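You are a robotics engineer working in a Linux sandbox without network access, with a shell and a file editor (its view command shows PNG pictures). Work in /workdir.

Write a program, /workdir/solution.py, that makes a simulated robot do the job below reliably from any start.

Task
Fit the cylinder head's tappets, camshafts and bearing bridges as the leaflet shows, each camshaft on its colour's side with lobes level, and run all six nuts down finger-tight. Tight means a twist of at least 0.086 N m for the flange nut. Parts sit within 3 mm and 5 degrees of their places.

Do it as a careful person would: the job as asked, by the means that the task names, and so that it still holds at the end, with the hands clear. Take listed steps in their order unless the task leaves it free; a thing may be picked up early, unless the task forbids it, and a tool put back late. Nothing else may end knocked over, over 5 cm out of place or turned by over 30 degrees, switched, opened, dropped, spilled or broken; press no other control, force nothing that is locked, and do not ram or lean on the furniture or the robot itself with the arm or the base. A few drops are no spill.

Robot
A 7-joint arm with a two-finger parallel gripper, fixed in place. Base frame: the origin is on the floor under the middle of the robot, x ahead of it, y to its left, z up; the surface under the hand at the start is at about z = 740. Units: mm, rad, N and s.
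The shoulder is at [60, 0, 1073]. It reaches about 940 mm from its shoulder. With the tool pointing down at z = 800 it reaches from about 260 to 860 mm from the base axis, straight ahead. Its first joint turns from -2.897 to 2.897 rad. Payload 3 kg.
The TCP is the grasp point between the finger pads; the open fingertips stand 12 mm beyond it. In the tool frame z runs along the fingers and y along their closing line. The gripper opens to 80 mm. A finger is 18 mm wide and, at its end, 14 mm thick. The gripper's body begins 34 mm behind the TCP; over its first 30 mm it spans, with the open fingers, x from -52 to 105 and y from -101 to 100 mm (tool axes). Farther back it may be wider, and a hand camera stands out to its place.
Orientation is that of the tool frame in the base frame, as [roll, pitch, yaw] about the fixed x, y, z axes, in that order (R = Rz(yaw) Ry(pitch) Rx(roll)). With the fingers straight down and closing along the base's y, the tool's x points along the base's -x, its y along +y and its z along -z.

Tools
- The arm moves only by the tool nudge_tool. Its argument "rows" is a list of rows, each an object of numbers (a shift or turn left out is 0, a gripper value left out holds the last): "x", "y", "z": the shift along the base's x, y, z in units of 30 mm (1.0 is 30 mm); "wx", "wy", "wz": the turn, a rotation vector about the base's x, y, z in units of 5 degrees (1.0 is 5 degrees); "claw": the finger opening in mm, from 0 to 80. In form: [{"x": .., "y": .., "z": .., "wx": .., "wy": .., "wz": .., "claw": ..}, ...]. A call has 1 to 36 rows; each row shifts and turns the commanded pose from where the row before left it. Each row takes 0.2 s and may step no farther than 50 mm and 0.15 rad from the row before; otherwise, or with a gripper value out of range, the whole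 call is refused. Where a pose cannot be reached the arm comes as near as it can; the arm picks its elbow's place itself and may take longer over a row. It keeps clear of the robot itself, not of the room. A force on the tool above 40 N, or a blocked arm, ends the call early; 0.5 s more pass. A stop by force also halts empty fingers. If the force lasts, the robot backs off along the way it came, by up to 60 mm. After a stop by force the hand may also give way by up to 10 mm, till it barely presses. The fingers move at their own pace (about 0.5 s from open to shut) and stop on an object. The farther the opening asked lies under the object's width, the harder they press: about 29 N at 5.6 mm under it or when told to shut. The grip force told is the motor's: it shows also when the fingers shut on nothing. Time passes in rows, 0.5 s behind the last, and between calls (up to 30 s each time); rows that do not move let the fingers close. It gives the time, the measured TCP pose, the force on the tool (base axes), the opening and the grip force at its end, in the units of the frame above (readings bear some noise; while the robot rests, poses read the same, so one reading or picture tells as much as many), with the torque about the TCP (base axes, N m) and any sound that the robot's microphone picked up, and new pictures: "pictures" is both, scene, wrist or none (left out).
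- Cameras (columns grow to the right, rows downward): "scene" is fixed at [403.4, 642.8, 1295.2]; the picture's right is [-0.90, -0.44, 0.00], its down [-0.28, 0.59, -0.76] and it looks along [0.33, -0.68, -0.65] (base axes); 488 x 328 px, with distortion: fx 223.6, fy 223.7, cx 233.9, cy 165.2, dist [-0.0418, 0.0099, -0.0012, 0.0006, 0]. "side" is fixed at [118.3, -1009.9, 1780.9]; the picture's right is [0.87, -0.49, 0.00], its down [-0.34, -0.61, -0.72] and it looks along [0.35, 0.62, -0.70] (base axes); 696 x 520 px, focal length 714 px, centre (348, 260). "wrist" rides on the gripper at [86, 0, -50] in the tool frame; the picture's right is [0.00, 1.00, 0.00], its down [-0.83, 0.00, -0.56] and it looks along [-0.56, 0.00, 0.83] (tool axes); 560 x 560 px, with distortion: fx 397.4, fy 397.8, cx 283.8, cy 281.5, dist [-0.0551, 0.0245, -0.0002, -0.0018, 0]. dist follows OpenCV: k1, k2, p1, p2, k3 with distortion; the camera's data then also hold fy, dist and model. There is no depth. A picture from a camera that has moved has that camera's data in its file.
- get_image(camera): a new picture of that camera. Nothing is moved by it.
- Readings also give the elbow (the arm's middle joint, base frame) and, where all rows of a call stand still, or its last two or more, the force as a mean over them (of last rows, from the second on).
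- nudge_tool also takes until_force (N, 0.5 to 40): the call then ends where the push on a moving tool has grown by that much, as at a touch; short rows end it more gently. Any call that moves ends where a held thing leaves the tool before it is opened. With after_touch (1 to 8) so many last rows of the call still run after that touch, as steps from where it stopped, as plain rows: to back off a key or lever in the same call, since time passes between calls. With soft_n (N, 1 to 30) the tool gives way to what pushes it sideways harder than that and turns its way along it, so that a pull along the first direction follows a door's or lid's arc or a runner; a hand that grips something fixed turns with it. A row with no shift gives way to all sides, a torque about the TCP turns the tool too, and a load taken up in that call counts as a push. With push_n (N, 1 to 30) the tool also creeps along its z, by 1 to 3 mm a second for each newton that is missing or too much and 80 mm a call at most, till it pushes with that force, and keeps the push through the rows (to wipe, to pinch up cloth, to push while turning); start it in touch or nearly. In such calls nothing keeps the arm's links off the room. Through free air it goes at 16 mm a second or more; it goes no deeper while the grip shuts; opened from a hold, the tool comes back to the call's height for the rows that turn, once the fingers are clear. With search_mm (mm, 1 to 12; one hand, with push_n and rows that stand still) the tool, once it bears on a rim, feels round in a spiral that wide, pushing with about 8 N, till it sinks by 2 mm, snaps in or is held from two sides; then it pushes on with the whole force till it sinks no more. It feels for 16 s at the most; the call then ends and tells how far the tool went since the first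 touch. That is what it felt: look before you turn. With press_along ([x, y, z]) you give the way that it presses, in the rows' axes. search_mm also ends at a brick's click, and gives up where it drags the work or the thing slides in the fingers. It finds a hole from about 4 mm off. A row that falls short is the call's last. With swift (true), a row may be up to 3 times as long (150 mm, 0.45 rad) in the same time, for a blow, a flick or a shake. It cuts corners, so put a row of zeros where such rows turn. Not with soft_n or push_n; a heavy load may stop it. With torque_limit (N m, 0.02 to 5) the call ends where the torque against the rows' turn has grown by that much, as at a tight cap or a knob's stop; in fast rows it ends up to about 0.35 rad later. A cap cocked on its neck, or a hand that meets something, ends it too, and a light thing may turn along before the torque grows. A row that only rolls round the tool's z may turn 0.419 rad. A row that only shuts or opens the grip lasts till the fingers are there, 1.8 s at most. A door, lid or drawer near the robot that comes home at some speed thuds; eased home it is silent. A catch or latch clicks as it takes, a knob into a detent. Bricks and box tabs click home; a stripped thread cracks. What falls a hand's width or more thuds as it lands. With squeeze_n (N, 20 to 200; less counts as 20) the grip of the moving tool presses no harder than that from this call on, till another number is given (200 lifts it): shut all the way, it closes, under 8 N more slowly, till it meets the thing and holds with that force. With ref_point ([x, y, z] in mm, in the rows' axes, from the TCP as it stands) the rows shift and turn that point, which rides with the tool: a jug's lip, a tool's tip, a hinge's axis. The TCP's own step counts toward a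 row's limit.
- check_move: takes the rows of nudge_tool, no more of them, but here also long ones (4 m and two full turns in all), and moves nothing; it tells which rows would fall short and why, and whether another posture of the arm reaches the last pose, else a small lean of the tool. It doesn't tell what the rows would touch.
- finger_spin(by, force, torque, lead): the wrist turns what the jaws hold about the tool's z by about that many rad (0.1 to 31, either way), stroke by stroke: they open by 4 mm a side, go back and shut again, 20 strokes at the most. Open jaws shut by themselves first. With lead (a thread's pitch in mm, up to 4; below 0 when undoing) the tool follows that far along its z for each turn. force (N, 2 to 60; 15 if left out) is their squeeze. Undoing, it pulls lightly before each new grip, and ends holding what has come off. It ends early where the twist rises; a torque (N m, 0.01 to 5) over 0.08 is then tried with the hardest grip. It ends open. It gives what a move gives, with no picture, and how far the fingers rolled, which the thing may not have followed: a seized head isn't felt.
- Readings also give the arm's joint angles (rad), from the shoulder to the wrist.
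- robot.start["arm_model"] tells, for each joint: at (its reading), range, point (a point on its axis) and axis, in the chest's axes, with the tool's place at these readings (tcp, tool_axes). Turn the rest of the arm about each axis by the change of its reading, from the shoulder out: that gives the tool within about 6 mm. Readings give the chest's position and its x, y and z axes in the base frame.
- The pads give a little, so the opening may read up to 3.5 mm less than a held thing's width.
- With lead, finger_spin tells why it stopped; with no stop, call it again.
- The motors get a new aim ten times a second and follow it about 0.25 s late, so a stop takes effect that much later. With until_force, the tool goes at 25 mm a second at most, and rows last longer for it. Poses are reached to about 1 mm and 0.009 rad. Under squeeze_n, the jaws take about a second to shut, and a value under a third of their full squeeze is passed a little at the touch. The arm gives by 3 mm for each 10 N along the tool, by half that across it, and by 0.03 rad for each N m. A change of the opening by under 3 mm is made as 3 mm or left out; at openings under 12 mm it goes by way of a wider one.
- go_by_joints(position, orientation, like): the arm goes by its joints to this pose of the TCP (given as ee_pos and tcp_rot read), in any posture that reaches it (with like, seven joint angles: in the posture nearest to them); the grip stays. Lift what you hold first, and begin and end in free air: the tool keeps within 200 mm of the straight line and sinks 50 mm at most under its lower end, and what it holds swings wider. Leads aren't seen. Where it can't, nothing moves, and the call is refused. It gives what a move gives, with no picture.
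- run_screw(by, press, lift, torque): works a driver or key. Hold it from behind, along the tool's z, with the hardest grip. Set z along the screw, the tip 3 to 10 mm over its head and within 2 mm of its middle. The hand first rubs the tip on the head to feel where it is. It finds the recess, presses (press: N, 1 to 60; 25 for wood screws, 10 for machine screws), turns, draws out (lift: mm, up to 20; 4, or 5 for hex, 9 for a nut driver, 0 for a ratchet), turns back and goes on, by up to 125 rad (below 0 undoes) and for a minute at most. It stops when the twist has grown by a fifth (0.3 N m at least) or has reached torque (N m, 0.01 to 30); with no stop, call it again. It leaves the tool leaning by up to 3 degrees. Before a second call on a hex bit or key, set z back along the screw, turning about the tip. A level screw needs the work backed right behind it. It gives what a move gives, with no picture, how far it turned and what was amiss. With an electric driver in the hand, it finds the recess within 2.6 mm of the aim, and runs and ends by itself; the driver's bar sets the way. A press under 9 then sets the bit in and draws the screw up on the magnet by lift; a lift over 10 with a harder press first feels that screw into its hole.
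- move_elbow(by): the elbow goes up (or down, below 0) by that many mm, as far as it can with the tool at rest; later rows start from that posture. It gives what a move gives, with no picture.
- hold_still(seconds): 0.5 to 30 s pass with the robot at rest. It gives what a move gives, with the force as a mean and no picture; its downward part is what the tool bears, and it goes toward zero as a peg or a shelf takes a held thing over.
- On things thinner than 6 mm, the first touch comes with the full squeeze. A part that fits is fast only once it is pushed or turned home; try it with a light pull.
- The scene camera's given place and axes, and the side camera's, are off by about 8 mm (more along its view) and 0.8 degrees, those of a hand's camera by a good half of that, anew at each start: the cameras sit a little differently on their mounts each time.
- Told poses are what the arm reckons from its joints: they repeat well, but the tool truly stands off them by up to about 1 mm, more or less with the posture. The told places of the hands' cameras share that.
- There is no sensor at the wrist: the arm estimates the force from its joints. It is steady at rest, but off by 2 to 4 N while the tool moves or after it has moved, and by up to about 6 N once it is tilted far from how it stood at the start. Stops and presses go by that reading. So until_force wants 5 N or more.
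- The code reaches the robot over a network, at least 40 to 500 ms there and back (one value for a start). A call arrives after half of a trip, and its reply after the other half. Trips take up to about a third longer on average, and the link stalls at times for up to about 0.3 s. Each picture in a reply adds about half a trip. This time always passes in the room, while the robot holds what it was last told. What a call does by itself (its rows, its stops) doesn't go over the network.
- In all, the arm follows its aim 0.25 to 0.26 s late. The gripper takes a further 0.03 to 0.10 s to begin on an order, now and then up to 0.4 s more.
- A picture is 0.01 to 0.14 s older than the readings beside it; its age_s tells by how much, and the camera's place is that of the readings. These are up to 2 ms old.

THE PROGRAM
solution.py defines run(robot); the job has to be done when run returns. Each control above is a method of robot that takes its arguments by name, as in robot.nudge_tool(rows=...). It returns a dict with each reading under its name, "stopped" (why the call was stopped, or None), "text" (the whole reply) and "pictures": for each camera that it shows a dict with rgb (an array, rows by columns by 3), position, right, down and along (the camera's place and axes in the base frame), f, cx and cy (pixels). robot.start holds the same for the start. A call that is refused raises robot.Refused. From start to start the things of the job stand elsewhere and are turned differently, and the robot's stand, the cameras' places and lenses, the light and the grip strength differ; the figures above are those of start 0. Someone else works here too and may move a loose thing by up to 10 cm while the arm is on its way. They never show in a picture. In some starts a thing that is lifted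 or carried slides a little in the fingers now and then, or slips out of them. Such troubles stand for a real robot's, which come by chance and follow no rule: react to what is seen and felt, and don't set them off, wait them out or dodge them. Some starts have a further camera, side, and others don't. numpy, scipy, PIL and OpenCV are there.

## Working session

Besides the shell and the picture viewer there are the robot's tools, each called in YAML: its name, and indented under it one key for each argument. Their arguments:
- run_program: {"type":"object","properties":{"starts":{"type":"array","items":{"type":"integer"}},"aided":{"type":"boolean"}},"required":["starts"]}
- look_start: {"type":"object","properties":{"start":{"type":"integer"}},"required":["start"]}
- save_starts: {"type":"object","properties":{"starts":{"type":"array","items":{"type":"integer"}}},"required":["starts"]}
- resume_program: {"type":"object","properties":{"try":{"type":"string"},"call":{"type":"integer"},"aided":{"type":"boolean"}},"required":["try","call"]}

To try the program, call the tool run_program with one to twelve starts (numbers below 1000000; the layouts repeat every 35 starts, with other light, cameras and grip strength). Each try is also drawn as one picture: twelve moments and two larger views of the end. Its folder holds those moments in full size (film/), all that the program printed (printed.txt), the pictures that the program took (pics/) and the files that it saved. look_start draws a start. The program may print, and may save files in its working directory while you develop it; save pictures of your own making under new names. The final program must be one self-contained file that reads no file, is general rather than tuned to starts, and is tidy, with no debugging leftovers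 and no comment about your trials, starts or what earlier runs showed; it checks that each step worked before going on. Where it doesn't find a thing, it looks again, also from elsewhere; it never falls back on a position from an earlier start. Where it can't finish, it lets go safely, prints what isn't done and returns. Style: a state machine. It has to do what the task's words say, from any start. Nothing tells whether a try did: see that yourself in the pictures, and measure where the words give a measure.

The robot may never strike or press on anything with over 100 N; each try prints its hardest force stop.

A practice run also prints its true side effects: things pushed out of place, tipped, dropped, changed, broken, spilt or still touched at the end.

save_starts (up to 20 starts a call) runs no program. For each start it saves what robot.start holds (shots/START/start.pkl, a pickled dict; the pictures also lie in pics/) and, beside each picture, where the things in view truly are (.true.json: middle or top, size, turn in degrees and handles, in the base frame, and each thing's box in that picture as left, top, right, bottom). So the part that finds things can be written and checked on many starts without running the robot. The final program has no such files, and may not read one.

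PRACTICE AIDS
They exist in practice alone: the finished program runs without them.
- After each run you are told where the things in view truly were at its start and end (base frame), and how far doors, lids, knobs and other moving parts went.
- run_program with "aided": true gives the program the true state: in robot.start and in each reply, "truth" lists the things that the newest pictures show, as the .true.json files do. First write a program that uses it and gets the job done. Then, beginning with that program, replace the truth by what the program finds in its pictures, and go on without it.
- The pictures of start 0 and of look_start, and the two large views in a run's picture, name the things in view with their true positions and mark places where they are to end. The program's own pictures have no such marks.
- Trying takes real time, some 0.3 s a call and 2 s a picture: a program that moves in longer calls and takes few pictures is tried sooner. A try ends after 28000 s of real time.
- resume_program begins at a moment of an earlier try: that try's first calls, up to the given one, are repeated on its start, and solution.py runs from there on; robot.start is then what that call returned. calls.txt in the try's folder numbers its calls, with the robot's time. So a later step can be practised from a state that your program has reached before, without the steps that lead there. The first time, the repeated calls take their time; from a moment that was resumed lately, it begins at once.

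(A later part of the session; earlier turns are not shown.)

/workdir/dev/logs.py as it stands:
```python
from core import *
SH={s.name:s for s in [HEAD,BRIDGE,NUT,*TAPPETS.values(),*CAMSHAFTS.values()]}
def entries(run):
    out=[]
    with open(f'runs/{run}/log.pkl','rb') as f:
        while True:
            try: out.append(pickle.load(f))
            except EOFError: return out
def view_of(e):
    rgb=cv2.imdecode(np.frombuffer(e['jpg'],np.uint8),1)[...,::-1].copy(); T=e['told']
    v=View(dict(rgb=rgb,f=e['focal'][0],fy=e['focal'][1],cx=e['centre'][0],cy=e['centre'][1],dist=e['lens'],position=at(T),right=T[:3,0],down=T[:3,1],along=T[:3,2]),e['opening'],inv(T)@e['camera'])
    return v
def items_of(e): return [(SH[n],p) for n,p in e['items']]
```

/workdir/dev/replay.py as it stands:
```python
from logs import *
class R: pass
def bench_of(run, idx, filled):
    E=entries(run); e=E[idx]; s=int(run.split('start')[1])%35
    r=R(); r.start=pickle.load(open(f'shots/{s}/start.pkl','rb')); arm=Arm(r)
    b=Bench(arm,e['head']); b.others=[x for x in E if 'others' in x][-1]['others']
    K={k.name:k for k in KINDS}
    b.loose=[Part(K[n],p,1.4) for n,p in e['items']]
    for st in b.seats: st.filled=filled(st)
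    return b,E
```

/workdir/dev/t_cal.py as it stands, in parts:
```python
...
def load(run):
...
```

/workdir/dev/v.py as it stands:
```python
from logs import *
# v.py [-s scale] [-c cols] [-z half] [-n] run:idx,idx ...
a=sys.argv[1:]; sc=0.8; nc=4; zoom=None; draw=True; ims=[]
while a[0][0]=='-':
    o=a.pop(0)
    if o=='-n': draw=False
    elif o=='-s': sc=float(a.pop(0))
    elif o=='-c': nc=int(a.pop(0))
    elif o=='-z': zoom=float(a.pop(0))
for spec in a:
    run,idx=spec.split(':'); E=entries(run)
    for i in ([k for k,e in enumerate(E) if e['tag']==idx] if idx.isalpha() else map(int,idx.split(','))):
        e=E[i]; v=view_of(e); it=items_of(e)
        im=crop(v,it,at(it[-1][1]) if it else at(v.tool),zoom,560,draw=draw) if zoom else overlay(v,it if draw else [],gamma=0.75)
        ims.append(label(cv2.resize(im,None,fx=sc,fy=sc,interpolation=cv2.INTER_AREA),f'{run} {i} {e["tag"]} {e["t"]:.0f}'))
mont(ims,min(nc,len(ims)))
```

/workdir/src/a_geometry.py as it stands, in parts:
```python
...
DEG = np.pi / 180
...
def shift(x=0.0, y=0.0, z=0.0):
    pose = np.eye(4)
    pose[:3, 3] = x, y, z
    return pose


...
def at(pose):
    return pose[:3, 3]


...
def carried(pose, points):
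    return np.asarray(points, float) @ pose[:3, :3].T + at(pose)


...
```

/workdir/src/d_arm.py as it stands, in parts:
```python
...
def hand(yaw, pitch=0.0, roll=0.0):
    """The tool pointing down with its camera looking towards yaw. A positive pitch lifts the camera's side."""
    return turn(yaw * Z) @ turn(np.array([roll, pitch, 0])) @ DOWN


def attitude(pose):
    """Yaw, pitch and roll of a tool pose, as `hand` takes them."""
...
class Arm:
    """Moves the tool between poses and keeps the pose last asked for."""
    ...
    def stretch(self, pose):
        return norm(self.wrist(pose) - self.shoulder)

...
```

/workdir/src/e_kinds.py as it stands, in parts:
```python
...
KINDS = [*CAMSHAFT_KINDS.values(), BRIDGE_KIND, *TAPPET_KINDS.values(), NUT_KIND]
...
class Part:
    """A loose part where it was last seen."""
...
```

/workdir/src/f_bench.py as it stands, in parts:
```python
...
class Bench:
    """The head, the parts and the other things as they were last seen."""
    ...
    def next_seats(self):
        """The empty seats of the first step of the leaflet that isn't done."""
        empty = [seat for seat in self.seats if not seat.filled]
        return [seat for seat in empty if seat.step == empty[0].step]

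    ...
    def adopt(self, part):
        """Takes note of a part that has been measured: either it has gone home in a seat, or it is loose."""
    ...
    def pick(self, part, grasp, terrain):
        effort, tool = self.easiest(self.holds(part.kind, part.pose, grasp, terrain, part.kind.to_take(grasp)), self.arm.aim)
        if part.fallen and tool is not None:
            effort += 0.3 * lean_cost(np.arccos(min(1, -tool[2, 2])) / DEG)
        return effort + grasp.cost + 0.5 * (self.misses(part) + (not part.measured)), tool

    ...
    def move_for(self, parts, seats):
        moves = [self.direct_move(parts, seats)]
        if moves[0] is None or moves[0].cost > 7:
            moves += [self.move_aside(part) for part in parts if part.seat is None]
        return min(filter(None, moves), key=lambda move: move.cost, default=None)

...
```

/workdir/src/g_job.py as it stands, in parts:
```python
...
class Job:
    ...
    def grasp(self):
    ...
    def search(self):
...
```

```bash
cd /workdir && sed -i 's/|squared|/|/' ev && for r in 106 142 178; do echo "--- $r"; ./ev 013_start$r 0 9999 105 | awk '/LOST/{printf "%s\n",$0; next} {print "   "$0}' | sed 's/ | .*//' | grep -v "leads q"; done
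```

```text
--- 106
81 LOST blue tappet [-228.4 40.5 -10.7]
   127 examined q0.70 s2.94 [-249.5 27.7 -86.9] t0
162 LOST blue tappet [-450.8 37.2 -57.4]
   207 examined q0.75 s3.09 [-450.1 35.9 -86.9] t0
243 LOST blue tappet [-223.3 -47.8 -37.3]
   290 examined q0.73 s3.02 [-257.3 -72.5 -86.8] t1
345 LOST red tappet [-217.1 50 -25.4]
   387 examined q0.73 s3.02 [-267.9 68.5 -86.8] t0
417 LOST red tappet [-181.5 -15.7 20.8]
   458 examined q0.52 s2.24 [-183.2 -25.6 -85.7] t90
   490 move red tappet [-183.2 -25.6 -85.7] aside c20.2 [114.9 43.6 -0.2] -> aside 90 [-245 -35 -86] [105 44
   503 MISSED red tappet [-183.2 -25.6 -85.7]
   551 examined q0.21 s1.46 [-31.9 38 20.4] t178
   567 examined q0.52 s2.22 [-182.8 -25.4 -85.3] t90
   567 move red tappet [-182.8 -25.4 -85.3] aside c20.7 [115 43.6 -0.2] -> aside 90 [-245 -35 -86] [105 44 0
   574 MISSED red tappet [-182.8 -25.4 -85.3]
   624 examined q0.17 s1.30 [-85.8 103.2 -76.6] t3
   639 examined q0.24 s1.52 [-31.8 37.7 21 ] t177
   657 examined q0.15 s1.14 [-77.9 13.3 11.7] t176
   676 examined q0.25 s1.46 [-36.7 37.3 20.1] t179
   676 == SEARCH
   746 examined q0.32 s1.49 [127.7 263.6 -33.9] t178
   766 examined q0.26 s1.59 [-139.3 -321 -87.5] t178
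   780 examined q0.22 s1.43 [68.8 -40.5 1.4] t2
   798 examined q0.19 s1.30 [31.9 41.5 20.5] t176
822 LOST red tappet [-78.8 154.1 -2.5]
   863 examined q0.20 s1.28 [0.3 42.7 25.5] t176
   883 examined q0.49 s2.31 [-110.8 168.8 -86 ] t90
   883 move red tappet [-110.8 168.8 -86 ] aside c18.3 [27 -1.3 -0.4] -> aside 90 [-210 70 -86] [165 44 0]
   918 examined q0.57 s2.51 [-210.7 72.6 -85.9] t90
   918 move red tappet [-210.7 72.6 -85.9] aside c8.8 [-150.2 46 -0.3] -> aside 0 [-210 70 -84.2] [15 -31 0]
   929 MISSED red tappet [-210.7 72.6 -85.9]
   973 examined q0.23 s1.29 [-68.9 -35.8 21.1] t179
   993 examined q0.29 s1.44 [-95 240.7 -32.7] t179
   1016 examined q0.19 s1.24 [-24.2 -37.1 20.5] t179
   1036 examined q0.29 s1.38 [-186.5 226.8 -33.4] t177
   1036 == SEARCH
   1105 examined q0.55 s2.47 [-210.8 72.6 -86 ] t90
   1105 move red tappet [-210.8 72.6 -86 ] aside c8.6 [-149.9 45.8 0.2] -> aside 0 [-210 70 -84.2] [15 -31 0
   1111 MISSED red tappet [-210.8 72.6 -86 ]
   1156 examined q0.39 s1.60 [-84.6 93.5 -77.2] t4
   1174 examined q0.19 s1.21 [-70 60.1 22.5] t88
   1193 examined q0.24 s1.22 [-58.2 86.7 -13.1] t91
   1212 examined q0.25 s1.35 [-111.3 239.4 -33.3] t178
   1212 == SEARCH
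   1285 examined q0.18 s1.33 [68.2 38.7 20.8] t179
   1303 examined q0.27 s1.43 [72.4 261 -32.1] t176
   1324 examined q0.06 s0.66 [-386.7 -38 -65 ] t177
   1336 examined q0.43 s1.27 [149.6 268.8 -32.4] t94
   1336 GIVEUP [('red tappet', 0), ('red tappet', 0)] 6 3
1354 LOST blue camshaft [151.9 60.2 95.2]
   1409 examined q0.25 s1.51 [202 28.7 -22.2] t149
   1438 examined q0.21 s1.37 [203.3 28.8 -22.3] t149
   1466 examined q0.17 s1.35 [-0.3 39.6 30 ] t1
   1495 examined q0.24 s1.49 [203.6 29.2 -23 ] t91
   1495 == SEARCH
   1578 examined q0.19 s1.37 [203.7 29.6 -24.5] t147
   1606 examined q0.17 s1.29 [106.8 -41.4 19.5] t122
   1637 examined q0.26 s1.38 [24.5 61.8 6.9] t57
   1669 MISSED red camshaft [252.4 121.5 -58.9]
   1680 leads 
   1717 == SEARCH
   1780 examined q0.62 s2.41 [194.4 25.3 -72.4] t83
   1780 == SEARCH
   1829 leads 
   1829 == SEARCH
   1864 leads 
   1864 GIVEUP [('blue camshaft', 0)] 0 3
1888 LOST bridge [-375.2 -79.2 -54.4]
   1929 examined q0.83 s3.27 [-374.3 -79.1 -87.9] t1
1973 LOST bridge [-43.5 4.8 64.3]
   2026 examined q0.75 s2.93 [-74.9 5 33.8] t16
2072 LOST bridge [-159.6 -135.4 32.2]
   2126 examined q0.81 s3.16 [-162.4 -135.5 -88.7] t1
   2144 MISSED bridge [-162.4 -135.5 -89 ]
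   2155 leads 
2192 LOST nut [66.4 -57.1 63.6]
   2243 examined q0.79 s3.12 [113.2 -171.6 -93.6] t0
   2268 STOP the force on the tool passed its limit at 40 N (the readings are from after the stop); the comm
2281 LOST nut [199.9 -137.3 25.2]
   2323 examined q0.71 s3.01 [210.6 -159.6 -93.7] t0
2386 LOST nut [60.2 -85.3 71.4]
   2427 examined q0.65 s1.82 [98.1 87.9 -18.2] t91
   2486 move nut [215.4 -83.1 -94 ] aside c10.0 [140.1 -0 0 ] -> aside 0.0 [245 -70 -94] [-165 -0 0]
2516 LOST nut [28 46.7 77.2]
   2558 examined q0.28 s0.88 [-18.9 -237.8 -91.1] t104
   2572 examined q0.47 s1.59 [11.5 253.3 -38 ] t104
   2572 == SEARCH
   2606 leads 
   2606 == SEARCH
   2631 leads 
   2631 == SEARCH
   2658 leads 
   2658 GIVEUP [('nut', 0), ('nut', 0), ('nut', 0)] 2 3
--- 142
85 LOST blue tappet [-169.2 34.3 20.2]
   131 examined q0.63 s2.84 [-194.3 27.5 -87.6] t0
167 LOST blue tappet [-187.9 133.1 -27.3]
   213 examined q0.47 s2.20 [-279.4 161.7 -83.9] t91
   213 move blue tappet [-279.4 161.7 -83.9] aside c17.7 [89.2 -14.1 -0.3] -> aside 90 [-280 105 -84] [105.1
   248 examined q0.56 s2.51 [-282.2 105.5 -84.3] t90
   248 move blue tappet [-282.2 105.5 -84.3] aside c7.6 [-120.1 -27.7 -1.3] -> aside 0 [-280 105 -83.7] [-74
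   264 == PUT_BACK
   286 examined q0.52 s2.41 [-276.6 107.8 -84.5] t90
   286 move blue tappet [-276.6 107.8 -84.5] aside c8.4 [-119.4 -27.8 0.1] -> aside 0 [-280 105 -83.7] [-164
303 LOST blue tappet [-276.2 107.5 -54.5]
   360 examined q0.46 s2.37 [-294.7 157.3 -87.2] t178
   360 move blue tappet [-294.7 157.3 -87.2] aside c28.1 [-134.8 1.3 -1.4] -> aside 180 [-280 105 -87] [-74.
   391 examined q0.50 s2.44 [-280.9 104.1 -87.6] t179
   391 move blue tappet [-280.9 104.1 -87.6] aside c28.0 [0.3 -0.7 0.9] -> aside 180 [-280 105 -87] [45.1 -0
   422 examined q0.54 s2.54 [-280 104.5 -87.5] t179
   422 move blue tappet [-280 104.5 -87.5] aside c28.0 [-135.1 0.6 0 ] -> aside 180 [-280 105 -87] [-104.9 -
   453 examined q0.49 s2.43 [-280.3 105.3 -87.6] t178
   453 move blue tappet [-280.3 105.3 -87.6] aside c28.1 [0.8 -0.9 2.2] -> aside 180 [-280 105 -87] [45.1 -0
   483 examined q0.50 s2.44 [-279.7 104.1 -87.4] t178
   483 move blue tappet [-279.7 104.1 -87.4] aside c28.1 [-134.4 1 -1.7] -> aside 180 [-280 105 -87] [-74.9 
   513 examined q0.52 s2.49 [-280.8 104.5 -87.8] t178
   513 move blue tappet [-280.8 104.5 -87.8] aside c28.1 [0.3 -0.4 2.2] -> aside 180 [-280 105 -87] [45.1 -0
   544 examined q0.51 s2.48 [-279.3 104.9 -87.7] t179
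   544 move blue tappet [-279.3 104.9 -87.7] aside c28.0 [-134.6 1.3 0.4] -> aside 180 [-280 105 -87] [-74.9
   549 MISSED blue tappet [-279.3 104.9 -87.7]
   595 examined q0.50 s2.40 [-279.2 104.8 -87.9] t179
   595 move blue tappet [-279.2 104.8 -87.9] aside c28.5 [-134.6 1.2 0.2] -> aside 180 [-280 105 -87] [-74.9
   626 examined q0.52 s2.46 [-281 105.3 -87.7] t178
   626 move blue tappet [-281 105.3 -87.7] aside c28.5 [0.1 -0.1 1.5] -> aside 180 [-280 105 -87] [45.1 -0 -
   657 examined q0.51 s2.46 [-281 104.4 -87 ] t178
   657 move blue tappet [-281 104.4 -87 ] aside c28.6 [-135.7 1.5 -1.2] -> aside 180 [-280 105 -87] [-104.9 
   663 MISSED blue tappet [-281 104.4 -87 ]
   708 examined q0.43 s2.24 [-280.7 104.2 -87.6] t177
   708 move blue tappet [-280.7 104.2 -87.6] aside c29.1 [-136.4 2.9 -0.7] -> aside 180 [-280 105 -87] [-104
   739 examined q0.45 s2.31 [-280.5 104.9 -87.7] t178
   739 GIVEUP [('blue tappet', 0), ('blue tappet', 0), ('blue tappet', 0)] 15 0
750 LOST red tappet [-364.2 71.8 -42.5]
   794 examined q0.76 s3.13 [-433.9 73.3 -87.7] t0
804 LOST red tappet [-433.9 73.7 -56.7]
   847 examined q0.73 s3.07 [-428.6 65.1 -87.5] t0
902 LOST red tappet [-189.8 154.9 19.4]
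   946 examined q0.53 s2.36 [-224.3 181.7 -86.4] t90
   946 move red tappet [-224.3 181.7 -86.4] aside c18.3 [-3.2 -14.6 -0.1] -> aside 90 [-210 105 -86] [105.1 
   980 examined q0.65 s2.51 [-211.1 106.9 -86.6] t89
   980 move red tappet [-211.1 106.9 -86.6] aside c7.9 [-30.7 -27 -0.2] -> aside 0 [-210 105 -84.2] [-134.9 
   1023 examined q0.74 s3.05 [-213.9 102.7 -87.6] t1
1036 LOST red tappet [-182 92.3 14.5]
   1080 examined q0.79 s3.17 [-233 108.3 -87.4] t0
1129 LOST red tappet [25.5 12.6 48.1]
   1173 examined q0.25 s1.40 [34.7 33.6 20.5] t179
   1193 examined q0.19 s1.41 [-7 42 37.5] t178
   1213 examined q0.20 s1.40 [68.6 -39.6 -6 ] t2
   1232 examined q0.17 s1.37 [46.7 -1.7 10.9] t176
   1232 == SEARCH
   1311 examined q0.28 s0.99 [-318.3 -75.4 -87.7] t99
   1335 examined q0.23 s1.52 [-139.5 -322.5 -87.7] t176
   1350 examined q0.27 s0.89 [-318.2 -76.1 -87.3] t100
   1365 examined q0.28 s1.44 [-66.5 272.9 -32.8] t180
   1365 == SEARCH
   1434 examined q0.18 s1.45 [-122.5 -304.2 -87.7] t177
   1450 examined q0.23 s1.40 [-30 -36.6 21.5] t178
   1469 examined q0.28 s1.47 [-32.5 276.1 -33.5] t175
   1490 examined q0.31 s1.29 [4.2 -70.3 38.3] t93
   1490 == SEARCH
   1572 examined q0.29 s1.50 [-42.3 273.6 -15.5] t177
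   1598 examined q0.23 s1.46 [64.8 -39.4 10.7] t179
   1618 examined q0.22 s1.36 [11.4 37 36.7] t178
   1636 examined q0.26 s1.38 [-121 268.1 -14.5] t178
   1636 GIVEUP [('red tappet', 0)] 1 3
1656 LOST blue camshaft [79 54.6 79.9]
   1710 examined q0.70 s2.56 [115.6 40.1 22.2] t32
   1710 move blue camshaft [115.6 40.1 22.2] aside c8.3 [135.4 -9.3 -3.1] -> aside 4 [-350 105 -79.5] [75.9 
   1765 examined 
   1765 == SEARCH
   1790 examined 
   1832 examined q0.70 s2.56 [-351.4 104 -81.1] t11
   1927 == PUT_BACK
   1940 examined 
1957 LOST red camshaft [249.5 107.1 82.8]
   2011 examined q0.67 s2.51 [248.1 106.1 -59 ] t14
   2056 == SEARCH
   2079 examined 
   2123 examined q0.69 s2.54 [-350.4 102.8 -80.3] t10
   2227 == PUT_BACK
   2242 examined 
   2242 GIVEUP [('blue camshaft', 6)] 1 1
   2242 move bridge [-349.9 -112.9 -89 ] fit c8.5 [34.8 -0 -0 ] -> aside 0.0 [-385 -105 -89] [105.1 -0 0 ]
2271 LOST bridge [-277 -42.5 -11.1]
   2325 examined q0.80 s3.17 [-329.7 -72.9 -89.6] t1
   2325 move bridge [-197.9 -122.7 -89 ] drag c9.5 [68.3 -0 -0 ] -> aside 0.0 [-178.1 -168.6 -89 ] [113.4 -0
   2354 leads 
   2381 move bridge [-297.6 -104.9 -89 ] drag c10.4 [48.2 -0 -0 ] -> aside 0.0 [-264.4 -166.6 -89 ] [93.3 -0
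   2409 leads 
2421 LOST bridge [-291.9 -49.6 -39.3]
   2473 examined q0.78 s3.14 [-331.7 -71.4 -89.8] t1
2522 LOST bridge [-253.9 -35.3 23.4]
   2576 examined q0.82 s3.21 [-307.7 -41.2 -89.5] t1
2620 LOST nut [190.7 -179.2 -12.4]
   2659 examined q0.87 s3.18 [194.5 -202.7 -92.6] t95
   2659 move nut [194.5 -202.7 -92.6] aside c17.4 [25.6 -11.1 3.8] -> aside 90 [210 -140 -92.6] [75.1 -15 -0
   2702 examined q0.60 s2.41 [207.8 -138.8 -93.1] t100
   2702 move nut [207.8 -138.8 -93.1] aside c17.6 [32 -1.4 0.3] -> aside 90 [210 -140 -92.6] [75.1 -0 -0 ]
   2739 examined q0.60 s2.50 [212.2 -140.5 -93.1] t95
   2739 move nut [212.2 -140.5 -93.1] aside c19.0 [149.1 9.5 1.4] -> aside 90 [210 -140 -92.6] [165.1 15 -0 
   2768 examined q0.67 s2.62 [211.5 -142.5 -92.8] t96
   2768 move nut [211.5 -142.5 -92.8] aside c17.1 [28.8 3.1 -0.4] -> aside 90 [210 -140 -92.6] [75.1 -0 -0 ]
   2803 examined q0.76 s2.80 [211.1 -140.3 -92.9] t96
   2803 move nut [211.1 -140.3 -92.9] aside c17.6 [28.4 -12 3.2] -> aside 90 [210 -140 -92.6] [75.1 -15 -0 ]
   2848 examined q0.62 s2.57 [212 -141.5 -93 ] t96
   2848 move nut [212 -141.5 -93 ] aside c18.2 [124.7 10.1 3.3] -> aside 90 [210 -140 -92.6] [165.1 15 -0 ]
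   2877 examined q0.74 s2.80 [210.4 -141.3 -93.2] t96
   2877 move nut [210.4 -141.3 -93.2] aside c18.7 [122.7 9.8 3.3] -> aside 90 [210 -140 -92.6] [165.1 15 -0 
   2911 examined q0.78 s2.84 [209 -141.7 -93.4] t99
   2911 move nut [209 -141.7 -93.4] aside c17.5 [31.5 -0.4 -0.5] -> aside 90 [210 -140 -92.6] [75.1 -0 -0 ]
   2946 examined q0.74 s2.77 [209.2 -140 -93.1] t99
   2946 move nut [209.2 -140 -93.1] aside c17.6 [33.7 -0.4 1.3] -> aside 90 [210 -140 -92.6] [75.1 -0 -0 ]
   2982 examined q0.74 s2.75 [210.4 -140.7 -93 ] t95
   2982 move nut [210.4 -140.7 -93 ] aside c19.1 [148.3 10 1.8] -> aside 90 [210 -140 -92.6] [165.1 15 -0 ]
   3013 examined q0.76 s2.86 [214.6 -144.5 -92.8] t96
   3013 move nut [214.6 -144.5 -92.8] aside c18.7 [116.8 11.1 3.3] -> aside 90 [210 -140 -92.6] [165.1 15 -0
   3045 examined q0.68 s2.62 [209.2 -141.4 -93.4] t96
   3045 move nut [209.2 -141.4 -93.4] aside c19.1 [-31.5 -9.4 0 ] -> aside 90 [210 -140 -92.6] [15.1 -15 -0 
   3073 examined q0.56 s2.56 [210.8 -142.6 -92.9] t99
   3073 move nut [210.8 -142.6 -92.9] aside c17.1 [60 -0.1 0.5] -> aside 90 [210 -140 -92.6] [105.1 -0 -0 ]
   3107 examined q0.65 s2.68 [208 -142.6 -92.9] t95
   3107 move nut [208 -142.6 -92.9] aside c17.5 [59.7 -10.6 2.5] -> aside 90 [210 -140 -92.6] [105.1 -15 -0 
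   3142 examined q0.83 s3.04 [209.1 -138 -93.2] t95
   3142 GIVEUP [('nut', 0), ('nut', 0), ('nut', 0), ('nut', 0), ('nut', 0), ('nut', 0)] 15 0
--- 178
82 LOST blue tappet [-159.8 58.8 35.4]
   125 examined q0.61 s2.50 [-194.7 34.1 -84.2] t90
   125 move blue tappet [-194.7 34.1 -84.2] aside c20.1 [177.4 29.6 -0.1] -> aside 90 [-175 35 -84] [135.1 3
   162 examined q0.67 s2.52 [-175.3 36.2 -84.2] t90
   162 move blue tappet [-175.3 36.2 -84.2] aside c8.4 [117.3 45.7 0.2] -> aside 0 [-280 105 -83.7] [135.1 -
   200 examined q0.75 s3.09 [-279.2 105.3 -87.3] t0
257 LOST blue tappet [-147 30.2 49.6]
   299 examined q0.77 s3.13 [-178.8 27.7 -87.5] t1
362 LOST red tappet [-265.6 45.6 -44.5]
   406 examined q0.77 s3.16 [-316.9 53.3 -87.3] t0
441 LOST red tappet [-139 49.4 48.2]
   485 examined q0.52 s2.40 [-151.6 0.2 -87.9] t179
   485 move red tappet [-151.6 0.2 -87.9] aside c31.4 [105 42.9 -0.3] -> aside 180 [-175 35 -87] [165.1 44 0
   526 examined q0.49 s2.14 [-174.3 35.7 -87.3] t179
   526 move red tappet [-174.3 35.7 -87.3] aside c29.2 [-15.9 -15.7 0.9] -> aside 180 [-175 35 -87] [15.1 -1
   560 examined q0.54 s2.22 [-175.9 35.3 -87.6] t179
   560 move red tappet [-175.9 35.3 -87.6] aside c29.6 [90.2 30.7 -0.4] -> aside 180 [-175 35 -87] [135.1 30
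   599 examined q0.55 s2.27 [-175.8 34.1 -87.4] t179
   599 move red tappet [-175.8 34.1 -87.4] aside c29.9 [-15.6 -14.1 0.5] -> aside 180 [-175 35 -87] [15.1 -1
   640 examined q0.48 s2.12 [-175.6 33.3 -87 ] t178
   640 move red tappet [-175.6 33.3 -87 ] aside c30.0 [-30.2 -13.7 1.7] -> aside 180 [-175 35 -87] [15.1 -15
   681 examined q0.58 s2.32 [-176 32.7 -87.1] t179
   681 move red tappet [-176 32.7 -87.1] aside c30.1 [-30.4 -14 0.8] -> aside 180 [-175 35 -87] [15.1 -15 -0
   722 examined q0.59 s2.39 [-175.7 32.4 -87.3] t179
   722 move red tappet [-175.7 32.4 -87.3] aside c29.6 [90.2 30.4 0.6] -> aside 180 [-175 35 -87] [135.1 30 
   762 examined q0.56 s2.31 [-176 31.9 -87.3] t179
   762 move red tappet [-176 31.9 -87.3] aside c29.9 [90 28.5 -0.2] -> aside 180 [-175 35 -87] [135.1 30 0 ]
   802 examined q0.51 s2.44 [-176.1 30.4 -87.1] t179
   802 move red tappet [-176.1 30.4 -87.1] aside c29.7 [164.1 30.5 -1 ] -> aside 180 [-175 35 -87] [-164.9 3
   814 move red tappet [-179.2 28.7 -87.1] aside c28.7 [164.1 30.7 -0.9] -> aside 180 [-175 35 -87] [-164.9 
   847 examined q0.51 s2.24 [-172 36 -87.2] t178
   847 move red tappet [-172 36 -87.2] aside c29.3 [-30.5 -12.7 0.8] -> aside 180 [-175 35 -87] [15.1 -15 -0
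   882 examined q0.53 s2.25 [-175.2 35.1 -87.2] t178
   882 move red tappet [-175.2 35.1 -87.2] aside c30.0 [-30.6 -13.5 0.8] -> aside 180 [-175 35 -87] [15.1 -1
   925 examined q0.58 s2.35 [-176.2 33.3 -87.7] t179
   925 move red tappet [-176.2 33.3 -87.7] aside c29.8 [164 30.3 -0.8] -> aside 180 [-175 35 -87] [-164.9 30
   961 examined q0.55 s2.29 [-174.9 33.2 -86.9] t178
   961 move red tappet [-174.9 33.2 -86.9] aside c29.3 [-30.2 -13.1 0.5] -> aside 180 [-175 35 -87] [15.1 -1
   994 examined q0.48 s2.18 [-175.1 33.5 -87 ] t179
   994 move red tappet [-175.1 33.5 -87 ] aside c30.1 [-30.3 -14.3 1.3] -> aside 180 [-175 35 -87] [15.1 -15
   1034 examined q0.55 s2.31 [-176.9 32.8 -87 ] t178
   1034 GIVEUP [('red tappet', 0), ('red tappet', 0), ('red tappet', 0)] 15 0
1111 LOST bridge [-114.5 2.7 80.4]
   1167 examined q0.21 s1.59 [-241.4 -26.1 -80.7] t9
   1188 examined q0.15 s1.34 [-142.6 -49 74.9] t9
   1210 examined q0.20 s1.50 [-97.1 58.6 -28.5] t41
   1233 examined q0.12 s1.34 [-239.8 -26.2 -83 ] t9
   1233 == SEARCH
   1311 examined q0.21 s1.65 [-226 38.4 -88.6] t1
   1334 examined q0.18 s1.40 [-12.3 -50.2 2 ] t12
   1359 examined q0.27 s1.60 [11.8 59.2 16.6] t7
   1380 examined q0.19 s1.46 [-96.4 61.9 -34.5] t40
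   1449 == SEARCH
   1512 examined q0.31 s1.87 [-225.9 38.1 -87.6] t0
   1539 examined q0.23 s1.46 [-100.4 -0.1 41.9] t0
   1560 examined q0.16 s1.43 [-87.2 23.3 24.4] t31
   1560 == SEARCH
   1597 leads 
   1597 == SEARCH
   1628 leads 
   1628 GIVEUP [('bridge', 0)] 0 3
   1642 STOP stopped in row 1: the force on the tool passed its limit at 73 N (the readings are from after t
1643 LOST nut [256.1 -99.1 -68.7]
   1686 examined q0.83 s3.25 [254.4 -97.9 -94.2] t0
1740 LOST nut [-7.7 -35.9 63.9]
   1787 examined q0.19 s0.90 [156.5 -153.9 -79.8] t101
   1804 examined q0.53 s1.69 [-88.8 24.7 37.7] t102
1878 LOST nut [185.8 -124.5 25.9]
   1918 examined q0.86 s3.33 [182.7 -91.1 -94.3] t0
   2018 == SEARCH
   2039 leads 
2054 LOST nut [183.2 -110.8 -16.8]
   2098 examined q0.83 s3.22 [199.9 -146 -94.2] t0
   2149 == SEARCH
   2170 leads 
   2170 == SEARCH
   2194 leads 
   2194 == SEARCH
   2221 leads 
   2221 GIVEUP [('nut', 0)] 0 3
```

```bash
cd /workdir && ./n 013_start106 500 504 110; ./n 013_start106 925 930 110; ./n 013_start250 455 464 110; echo; ./n 013_start178 1630 1644 260; ./n 013_start106 2255 2270 260; grep -B6 limit runs/013_start286/notes.txt | grep -v '==\|#' | cut -c1-200; ./n 013_start142 1832 1930 130 | grep -v '#' | head -24
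```

```text
503 peek q0.40 [-0.3 -0. 0.2][-0.2 -0.2 0. ]
503 # 88 peek
503 MISSED red tappet [-183.2 -25.6 -85.7]
929 peek q0.38 [0. 0.2 -0. ][-0.2 -0.3 0. ]
929 # 150 peek
929 MISSED red tappet [-210.7 72.6 -85.9]
456 peek q0.96 [-0.3 0.8 -0.3][1.2 0.9 -0. ]
456 # 67 peek
462 down 5.45 [-1.3 1.2 -5.2][-0. -0.2 0.2]
463 MISSED blue tappet [274.4 -156.7 -83.9]

1638 peek q0.93 [-0.2 0.5 -0.3][0. 0. 1.7]
1638 # 280 peek
1641 down 0.00 [0.4 -2.2 1.4][-0.1 0.1 -0.2]
1642 STOP stopped in row 1: the force on the tool passed its limit at 73 N (the readings are from after the stop); the commanded pose is now the measured one [517.5, 157.4, 754.3] [-0.3, -0.1, 2.5]
1642 grip 12.40 39.10
1643 LOST nut [256.1 -99.1 -68.7]
2259 held nut q0.84 [-1.4 -0.3 3.3][-0. -0. -0.] w 12.40
2259 # 347 held
2259 head q0.31 [0. 0.3 0.5][0. 0. 0.]
2259 align [-0.3 -2.2 1. ][-0.4 -0.5 0.5] 2.13
2259 # 348 align
2260 held nut q0.82 [-1.3 -0.3 3.2][-0. -0.2 -0. ] w 12.40
2260 # 349 held
2260 head q0.36 [-0. 0.1 0.6][0. 0. -0.]
2260 align [-0.4 0.3 -0.3][-0. 0.3 -0. ] 0.45
2260 # 350 align
2262 insert gap 8.14 [0.1 -0.5 -8.1][0. -0.1 0.1] [-0.6, 0.9, 0.4]
2268 STOP the force on the tool passed its limit at 40 N (the readings are from after the stop); the commanded pose is now the measured one [428.0, 285.7, 912.7] [2.3, -1.3, 0.7]
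2269 move nut [209.7 -160.6 -94. ] fit c1.0 [31.7 -0. 0. ] -> [0. 69. 52.] [120. -0. -0.]
2324 held bridge q0.21 [-1.8 -0.8 -6.9][-0.2  8.4  0.5] w 18.10
2324 head q0.15 [ 0.5  0.2 -0.1][0. 0. 0.]
2324 align [2.  1.1 0.6][ 0.   0.3 -0.2] 1.99
2328 STOP stopped in row 4: the force on the tool passed its limit at 41 N (the readings are from after the stop); the commanded pose is now the measured one [687.9, 192.1, 913.5] [1.9, 0.3, -0.3]
2328 insert gap 39.66 [-15.7  -0.8 -36.4][ 0.6 -0.2 -0.1] [1.9, 0.3, -0.3]
2336 STOP stopped in row 5: it sank and bears again, or is held from two sides; the commanded pose is now the measured one [690.2, 190.2, 913.4] [1.7, 0.5, -0.4]
2336 search gap 39.56 [-15.9  -3.8 -36.2][ 0.1 -0.6 -1.9] stopped in row 5: it sank and bears again, or is held from two sides; the commanded pose is now the measured one
2340 STOP stopped in row 5: the force on the tool passed its limit at 47 N (the readings are from after the stop); the commanded pose is now the measured one [673.1, 192.0, 919.0] [2.6, -6.4, -2.4]
1832 examined q0.70 s2.56 [-351.4 104. -81.1] t11
1832 move blue camshaft [-351.4 104. -81.1] fit c2.7 [29.8 -3.9 -9.8] -> [0. 40. 24.] [-180. -0. 0.]
1853 peek q0.68 [0.7 -0.1 0.8][-0.1 0.1 0.3]
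1858 down 0.00 [-0.6 -0.5 0.7][-0. -0.1 0.2]
1859 grip 21.60 32.90
1861 held blue camshaft q0.82 [0.1 0.3 0.4][2.3 -6. -0. ] w 21.60
1867 held blue camshaft q0.75 [0.1 0.2 1.1][2.6 -11.6 0.1] w 21.60
1867 head q0.74 [0. -0.3 -0.1][0. 0. 0.1]
1867 align [-0.8 -0.1 -1.2][-0. 5.8 -0.3] 0.71
1869 held blue camshaft q0.74 [0.1 0.3 1.1][2.3 -11.8 0. ] w 21.60
1869 head q0.76 [-0.3 0.1 -0.1][0. 0. 0.1]
1869 align [-0.2 -0. 0.2][0.1 0. 0.3] 0.26
1874 insert gap 5.69 [1.1 -0.1 -5.6][0.4 0. -0.3] [-0.3, -0.8, -3.0]
1879 STOP stopped in row 5: it sank and bears again, or is held from two sides; the commanded pose is now the measured one [471.0,
1879 search gap 5.49 [-0.5 -0.2 -5.7][-0.3 0.3 -0.2] stopped in row 5: it sank and bears again, or is held from two sides; the com
1880 held blue camshaft q0.77 [-0.1 0.3 1.2][5. -7.1 0.2] w 21.60
1880 head q0.73 [0.1 0.1 -0.2][0. 0. 0.]
1880 align [0.4 -0.2 -0.3][-2.7 -4.6 -0.8] 0.33
1881 held blue camshaft q0.75 [-0.1 0.3 1.3][6.4 -7.5 0.4] w 21.60
1881 head q0.70 [0.2 -0.4 -0.3][0. 0. 0.]
1881 align [0.3 0.2 0.6][-1.6 0.5 -0.3] 0.49
1883 held blue camshaft q0.76 [-0.1 0.3 1.2][7. -7.5 0.5] w 21.60
1883 head q0.72 [0.1 -0.7 -0.4][0. 0. 0.]
1883 align [-0.2 0.4 0. ][-0.3 0.1 0. ] 0.49
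```

```bash
cd /workdir && cat > dev/tr.py <<'E'
from logs import *
# tr.py run t0 t1 substr: truth (head frame) in views of a time span
run,t0,t1,sub=sys.argv[1],float(sys.argv[2]),float(sys.argv[3]),sys.argv[4]
E=entries(run); head=[e['head'] for e in E if 'head' in e][-1]; seen={}
for i,e in enumerate(E):
    if t0<=e['t']<=t1:
        for t in e.get('truth') or []:
            if sub in t['name']: seen.setdefault((tuple(carried(inv(head),t['centre']).round().astype(int).tolist()),t.get('tilt')),[]).append(i)
print([ (k,v[:3]) for k,v in seen.items()])
E
python3 dev/tr.py 013_start142 1129 1640 narrow;  python3 dev/tr.py 013_start286 2290 2345 bridge; grep -n "spin" runs/013_start106/calls.txt | head -3 | cut -c1-200; ./n 013_start286 2290 2326 100 | tail -14; python3 dev/v.py -s 0.6 -c 4 013_start178:280 013_start106:350 013_start142:$(./n 013_start142 1870 1880 | grep stuck | head -1 | cut -d' ' -f3) 013_start286:$(./n 013_start286 2320 2326 | grep '# .* align' | tail -1 | cut -d' ' -f3)
```

```text
[]
[(((0, 0, 34), 0), [281, 282, 283]), (((-260, -99, -92), 90), [281, 282, 283]), (((99, -1, 74), 3), [281, 282]), (((99, -1, 72), 6), [283, 284, 285]), (((98, 2, 72), 5), [287, 288, 289]), (((99, 2, 69), 11), [290, 291, 292]), (((102, 2, 69), 11), [296]), (((92, 2, 70), 8), [297])]
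1104:1104 2267.8 s finger_spin
1151:1151 2370.3 s finger_spin
1203:1203 2484.6 s finger_spin
2321 # 290 held
2321 head q0.17 [0.2 0.1 0. ][0. 0. 0.]
2321 align [2.1 1. 0.8][-0.4 0.2 0.1] 1.85
2321 # 291 align
2323 held bridge q0.18 [-5.1 -0.8 -1.4][-0.2 8.3 0.6] w 18.10
2323 # 292 held
2323 head q0.15 [0.4 0.2 -0. ][0. 0. 0.]
2323 align [2.1 1.2 0.7][-0.1 0.3 -0. ] 1.99
2323 # 293 align
2324 held bridge q0.21 [-1.8 -0.8 -6.9][-0.2 8.4 0.5] w 18.10
2324 # 294 held
2324 head q0.15 [0.5 0.2 -0.1][0. 0. 0.]
2324 align [2. 1.1 0.6][0. 0.3 -0.2] 1.99
2324 # 295 align
```

View /workdir/pics/a.png

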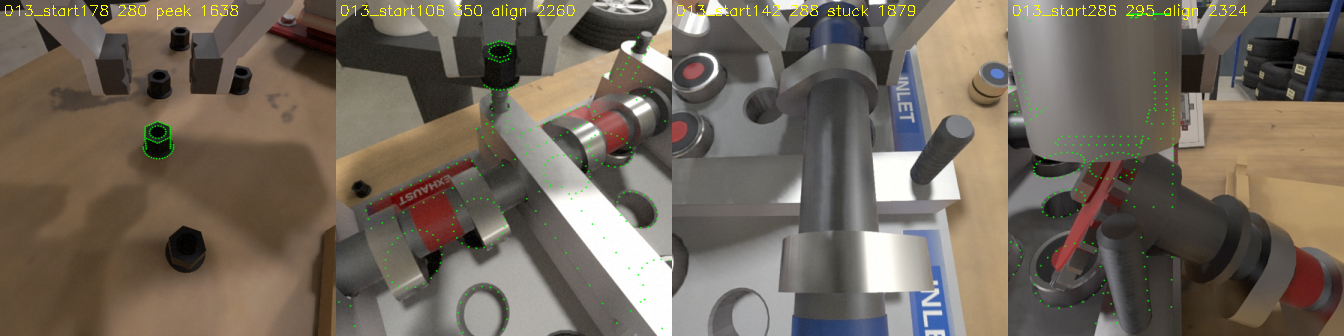

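```bash
cd /workdir && python3 dev/tr.py 013_start142 1000 1200 ' ' | cut -c1-600; python3 - <<'E'
import re,glob,numpy as np
D=[];H={};P=[];V=[]
for f in glob.glob('runs/013*/notes.txt'):
    for l in open(f):
        w=l.split()
        if w[1]=='down' and w[2]=='0.00': D.append([float(x) for x in re.findall(r'-?\d+\.\d*',l[l.index('['):])][:3])
        if w[1]=='held': H.setdefault(w[3] if w[2] in('blue','red') else w[2],[]).append(float(re.search(r'q(\d\.\d+)',l)[1]))
        if w[1]=='verify': V.append([float(x) for x in re.findall(r'-?\d+\.\d*',l[l.index('q'):])])
D=np.array(D); print(len(D),D.mean(0).round(2),np.percentile(abs(D),[50,90,99,100],axis=0).round(1))
for k,v in H.items(): print(k,len(v),np.percentile(v,[0,5,25,50]).round(2))
V=np.array(V); print(len(V),np.percentile(V[:,0],[0,5,25,50]),np.percentile(abs(V[:,1:]),[50,95,100],axis=0).round(1))
E
for r in 214 286 322; do echo "--- $r"; ./ev 013_start$r 0 9999 100 | sed 's/ | .*//' | grep -A2 -E "LOST" | grep -v "leads q\|^--" | awk '/LOST/{printf "\n%s", $0; next} {printf " => %s", $0}' | sed 's/=> [0-9]* examined/=>/' | awk '!/t[0-3]$/' | cut -c1-110; grep GIVEUP runs/013_start$r/notes.txt | cut -c1-60; done
```

```text
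[]
306 [-0.07  0.06 -0.39] [[0.5 0.6 0.5]
 [1.4 1.7 1.8]
 [3.5 3.5 3.1]
 [4.2 3.6 4.3]]
tappet 300 [0.46 0.52 0.67 0.78]
camshaft 67 [0.23 0.59 0.75 0.79]
bridge 90 [0.18 0.37 0.71 0.79]
nut 154 [0.13 0.34 0.73 0.9 ]
83 [0.7   0.741 0.84  0.91 ] [[0.2 0.1 0.3 0.2 0.2 0. ]
 [0.5 0.4 1.1 1.8 0.7 0.2]
 [0.6 0.6 1.7 2.  1.1 0.4]]
--- 214

190 LOST blue tappet [-93.1 58.7 80.8] => q0.46 s2.33 [-296.8 96.8 -87.6] t179
873 LOST blue tappet [-274.7 109.3 -57.7] => q0.49 s2.33 [-276.3 108.2 -88 ] t180
1538 LOST red tappet [-235.5 5.6 -21.4] => q0.41 s1.89 [-301.9 31.8 -85.7] t92
1682 LOST red tappet [-159.8 48.2 -6.5] => q0.47 s1.38 [-63.2 224.8 -30.4] t99
2120 LOST blue camshaft [262.7 39.8 73.2] => q0.64 s2.45 [271.2 38.1 -59.3] t6
2244 LOST red camshaft [260.4 107.9 72.6] => q0.56 s2.14 [272.1 110 -59.2] t7
2588 LOST nut [182.7 -29.2 24.9] => q0.80 s3.04 [221 -66.9 -94 ] t180
1370 GIVEUP [('blue tappet', 0)] 13 3
3296 GIVEUP [('nut', 0), ('nut', 0), ('nut', 0), ('nut', 0),
--- 286

102 LOST blue tappet [-209 35.3 3.3] => q0.29 s1.50 [-106 234.4 -33.7] t179
352 LOST red tappet [-144.2 23 48.9] => q0.67 s2.67 [-165.5 55.4 -86.3] t90
716 LOST blue camshaft [202.2 42.9 95.8] => q0.68 s2.58 [267.6 32.6 -58.7] t42
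853 LOST red camshaft [89.8 23.5 79.5] => q0.24 s1.56 [192 -16.6 -19.8] t65
1660 LOST bridge [-240.4 -56.2 53.3] => q0.76 s2.94 [-257.5 -74.2 -71 ] t14
2589 LOST nut [164 -44.8 6.4] => q0.67 s2.43 [188.4 -98.6 -92.7] t96
1624 GIVEUP [('red camshaft', 0)] 2 3
2410 GIVEUP [('bridge', 6)] 0 0
3110 GIVEUP [('nut', 0), ('nut', 0), ('nut', 0)] 2 3
--- 322

476 LOST red tappet [-187.5 40.3 4.1] => q0.19 s1.43 [-31.7 37.6 20.2] t178
576 LOST red tappet [-216.4 13.9 -11 ] => q0.34 s1.80 [-211.3 21.5 -86.7] t91
1273 LOST blue camshaft [233.4 90.3 93.8] => q0.22 s1.39 [277 89.6 -61.2] t28
1417 LOST red camshaft [218.7 118.1 58.8] => q0.59 s2.31 [230.7 166.9 -57.9] t126
1981 LOST nut [229.5 12.7 15.4] => q0.68 s2.66 [296.8 35.8 -93.5] t96
1251 GIVEUP [('red tappet', 0), ('red tappet', 0)] 0 3
1568 GIVEUP [('blue camshaft', 0), ('red camshaft', 0)] 2 3
1906 GIVEUP [('bridge', 0)] 0 3
2501 GIVEUP [('nut', 0)] 0 3
```

```bash
cd /workdir && python3 - <<'E'
import re,glob,numpy as np
for f in sorted(glob.glob('runs/013*/notes.txt')):
    L=[l.rstrip() for l in open(f)]; grips=sum(' grip ' in l for l in L); out=[]
    for i,l in enumerate(L):
        if ' LOST ' in l and 'DROP' not in L[i-1]:
            g=max(j for j in range(i) if ' grip ' in L[j]); st=[x for x in L[g:i] if '==' in x][-1].split()[-1]
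            out.append(f"{l.split()[0]} {' '.join(l.split('[')[0].split()[2:])} +{int(l.split()[0])-int(L[g].split()[0])}s {st}")
    slid=sum(1 for l in L if ' held ' in l and 'q0' in l and float(re.search(r'q(\d\.\d+)',l)[1])>.5 and abs(float(re.findall(r'-?\d+\.\d*',l[l.index('['):])[2]))>2.5)
    print(f.split('/')[1],grips,'slid',slid,out)
D={}
for f in glob.glob('runs/013*/notes.txt'):
    for l in open(f):
        w=l.split()
        if w[1]=='move': k=(w[3] if w[2] in('blue','red') else w[2], 'fit' if ' fit ' in l else 'aside')
        if w[1]=='down' and w[2]=='0.00': D.setdefault(k,[]).append([float(x) for x in re.findall(r'-?\d+\.\d*',l[l.index('['):])][:3])
for k,v in D.items(): print(k,len(v),np.percentile(np.abs(v),90,axis=0).round(1),np.max(np.abs(v),0),np.max(v,0)[2])
E
```

```text
013_start106 29 slid 7 ['162 blue tappet +2s CARRY', '1888 bridge +1s CARRY']
013_start142 55 slid 14 ['303 blue tappet +2s CARRY', '804 red tappet +1s CARRY', '1036 red tappet +4s CARRY']
013_start178 39 slid 3 ['1643 nut +1s CARRY']
013_start214 57 slid 7 ['873 blue tappet +1s CARRY', '1403 red tappet +1s CARRY', '1457 red tappet +3s CARRY']
013_start250 39 slid 10 []
013_start286 29 slid 2 ['1774 bridge +2s CARRY']
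013_start322 28 slid 1 ['576 red tappet +4s CARRY']
013_start70 30 slid 1 ['1419 nut +4s CARRY']
('tappet', 'fit') 93 [1.4 1.4 1.3] [2.7 2.7 3.1] 3.1
('tappet', 'aside') 62 [2.5 2.1 1.7] [4.2 3.5 2.2] 1.8
('bridge', 'aside') 3 [1.3 1.5 0.7] [1.3 1.5 0.7] 0.7
('camshaft', 'fit') 25 [1.5 2.2 1.4] [2.2 3.3 1.7] 1.3
('bridge', 'fit') 42 [1.9 1.7 1.8] [3.8 2.7 2.9] 0.8
('nut', 'fit') 47 [0.8 1.6 1.3] [1.3 3.6 2.4] 1.4
('nut', 'aside') 33 [1.3 1.7 3. ] [2.4 2.  4.3] 0.7
('camshaft', 'aside') 1 [0.  1.2 0.3] [0.  1.2 0.3] -0.3
```

```bash
cd /workdir && cat >> dev/replay.py <<'E'
K={k.name:k for k in KINDS}
def state_at(run, t, tag='examine'):
    """bench as logged with the first group of views of a tag at or after time t"""
    E=entries(run); i=next(i for i,e in enumerate(E) if e['tag']==tag and e['t']>=t-0.6); e=E[i]
    group=[x for x in E[i:i+9] if x['tag']==tag and x['t']==e['t']]
    s=int(run.split('start')[1])%35
    r=R(); r.start=pickle.load(open(f'shots/{s}/start.pkl','rb')); arm=Arm(r); arm.aim=e['aim']
    b=Bench(arm,e['head']); b.others=[x for x in E if 'others' in x][0]['others']
    b.loose=[Part(K[n],p,sc,fallen=f) for n,p,sc,f in e['loose']]; b.racks={K[n]:p for n,p in e['racks'].items()}
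    for st,f in zip(b.seats,e['filled']): st.filled=f
    return b,group,K[e['kind']]
def hp(b,pose): return f"{at(inv(b.head)@pose).round()} t{np.arccos(np.clip(pose[2,2],-1,1))/DEG:.0f}"
E
cat > dev/t_mv.py <<'E'
from replay import *
# t_mv.py run:t ... : what the planner does with the part examined then
for spec in sys.argv[1:]:
    run,t=spec.split(':'); b,G,kind=state_at('013_start'+run if '_' not in run else run,float(t))
    part=Part(kind,G[0]['items'][0][1],3,0.7,fallen=True); b.adopt(part); t0=time.time()
    m=b.move_for([part],b.next_seats())
    print(spec,kind.name,hp(b,part.pose),f'{time.time()-t0:.0f}s',end=' ')
    if m: print(m.grasp.use,f'c{m.cost:.1f}',(np.array(attitude(m.pick))/DEG).round(),'->','seat' if m.seat else hp(b,m.goal))
    else:
        terrain=b.terrain(but=part); grasps=kind.grasps+kind.rescues
        picks=[b.pick(part,g,terrain)[0] for g in grasps]
        print('NONE; feasible picks',sum(c<np.inf for c in picks),'of',len(picks),'slope',np.round(np.arcsin(part.pose[2,0])/DEG), 'stretch',b.arm.stretch(shift(*at(part.pose))@hand(0)).round())
E
python3 dev/t_mv.py 70:753 106:1780 322:1470 142:422 178:560 142:2702 286:2630 70:1744 214:2632
```

```text
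70:753 red camshaft [263.  61. -58.] t22 0s NONE; feasible picks 0 of 52 slope -10.0 stretch 599.0
106:1780 blue camshaft [194.  25. -72.] t83 0s NONE; feasible picks 0 of 52 slope -1.0 stretch 533.0
322:1470 red camshaft [231. 167. -58.] t126 0s NONE; feasible picks 0 of 52 slope 7.0 stretch 673.0
142:422 blue tappet [-280.  105.  -88.] t179 3s aside c28.0 [-135.    1.    0.] -> [-280.  105.  -87.] t180
178:560 red tappet [-176.   35.  -88.] t179 6s aside c29.6 [90. 31. -0.] -> [-175.   35.  -87.] t180
142:2702 nut [ 208. -139.  -93.] t100 3s aside c17.6 [32. -1.  0.] -> [ 210. -140.  -93.] t99
286:2630 nut [188. -99. -93.] t96 0s aside c18.4 [129.   4.   3.] -> [210. -70. -93.] t99
70:1744 nut [124. -74. -94.] t0 0s NONE; feasible picks 0 of 134 slope 0.0 stretch 425.0
214:2632 nut [ 209. -138.  -94.] t179 13s aside c28.5 [59.  1. -0.] -> [ 210. -140.  -94.] t180
```

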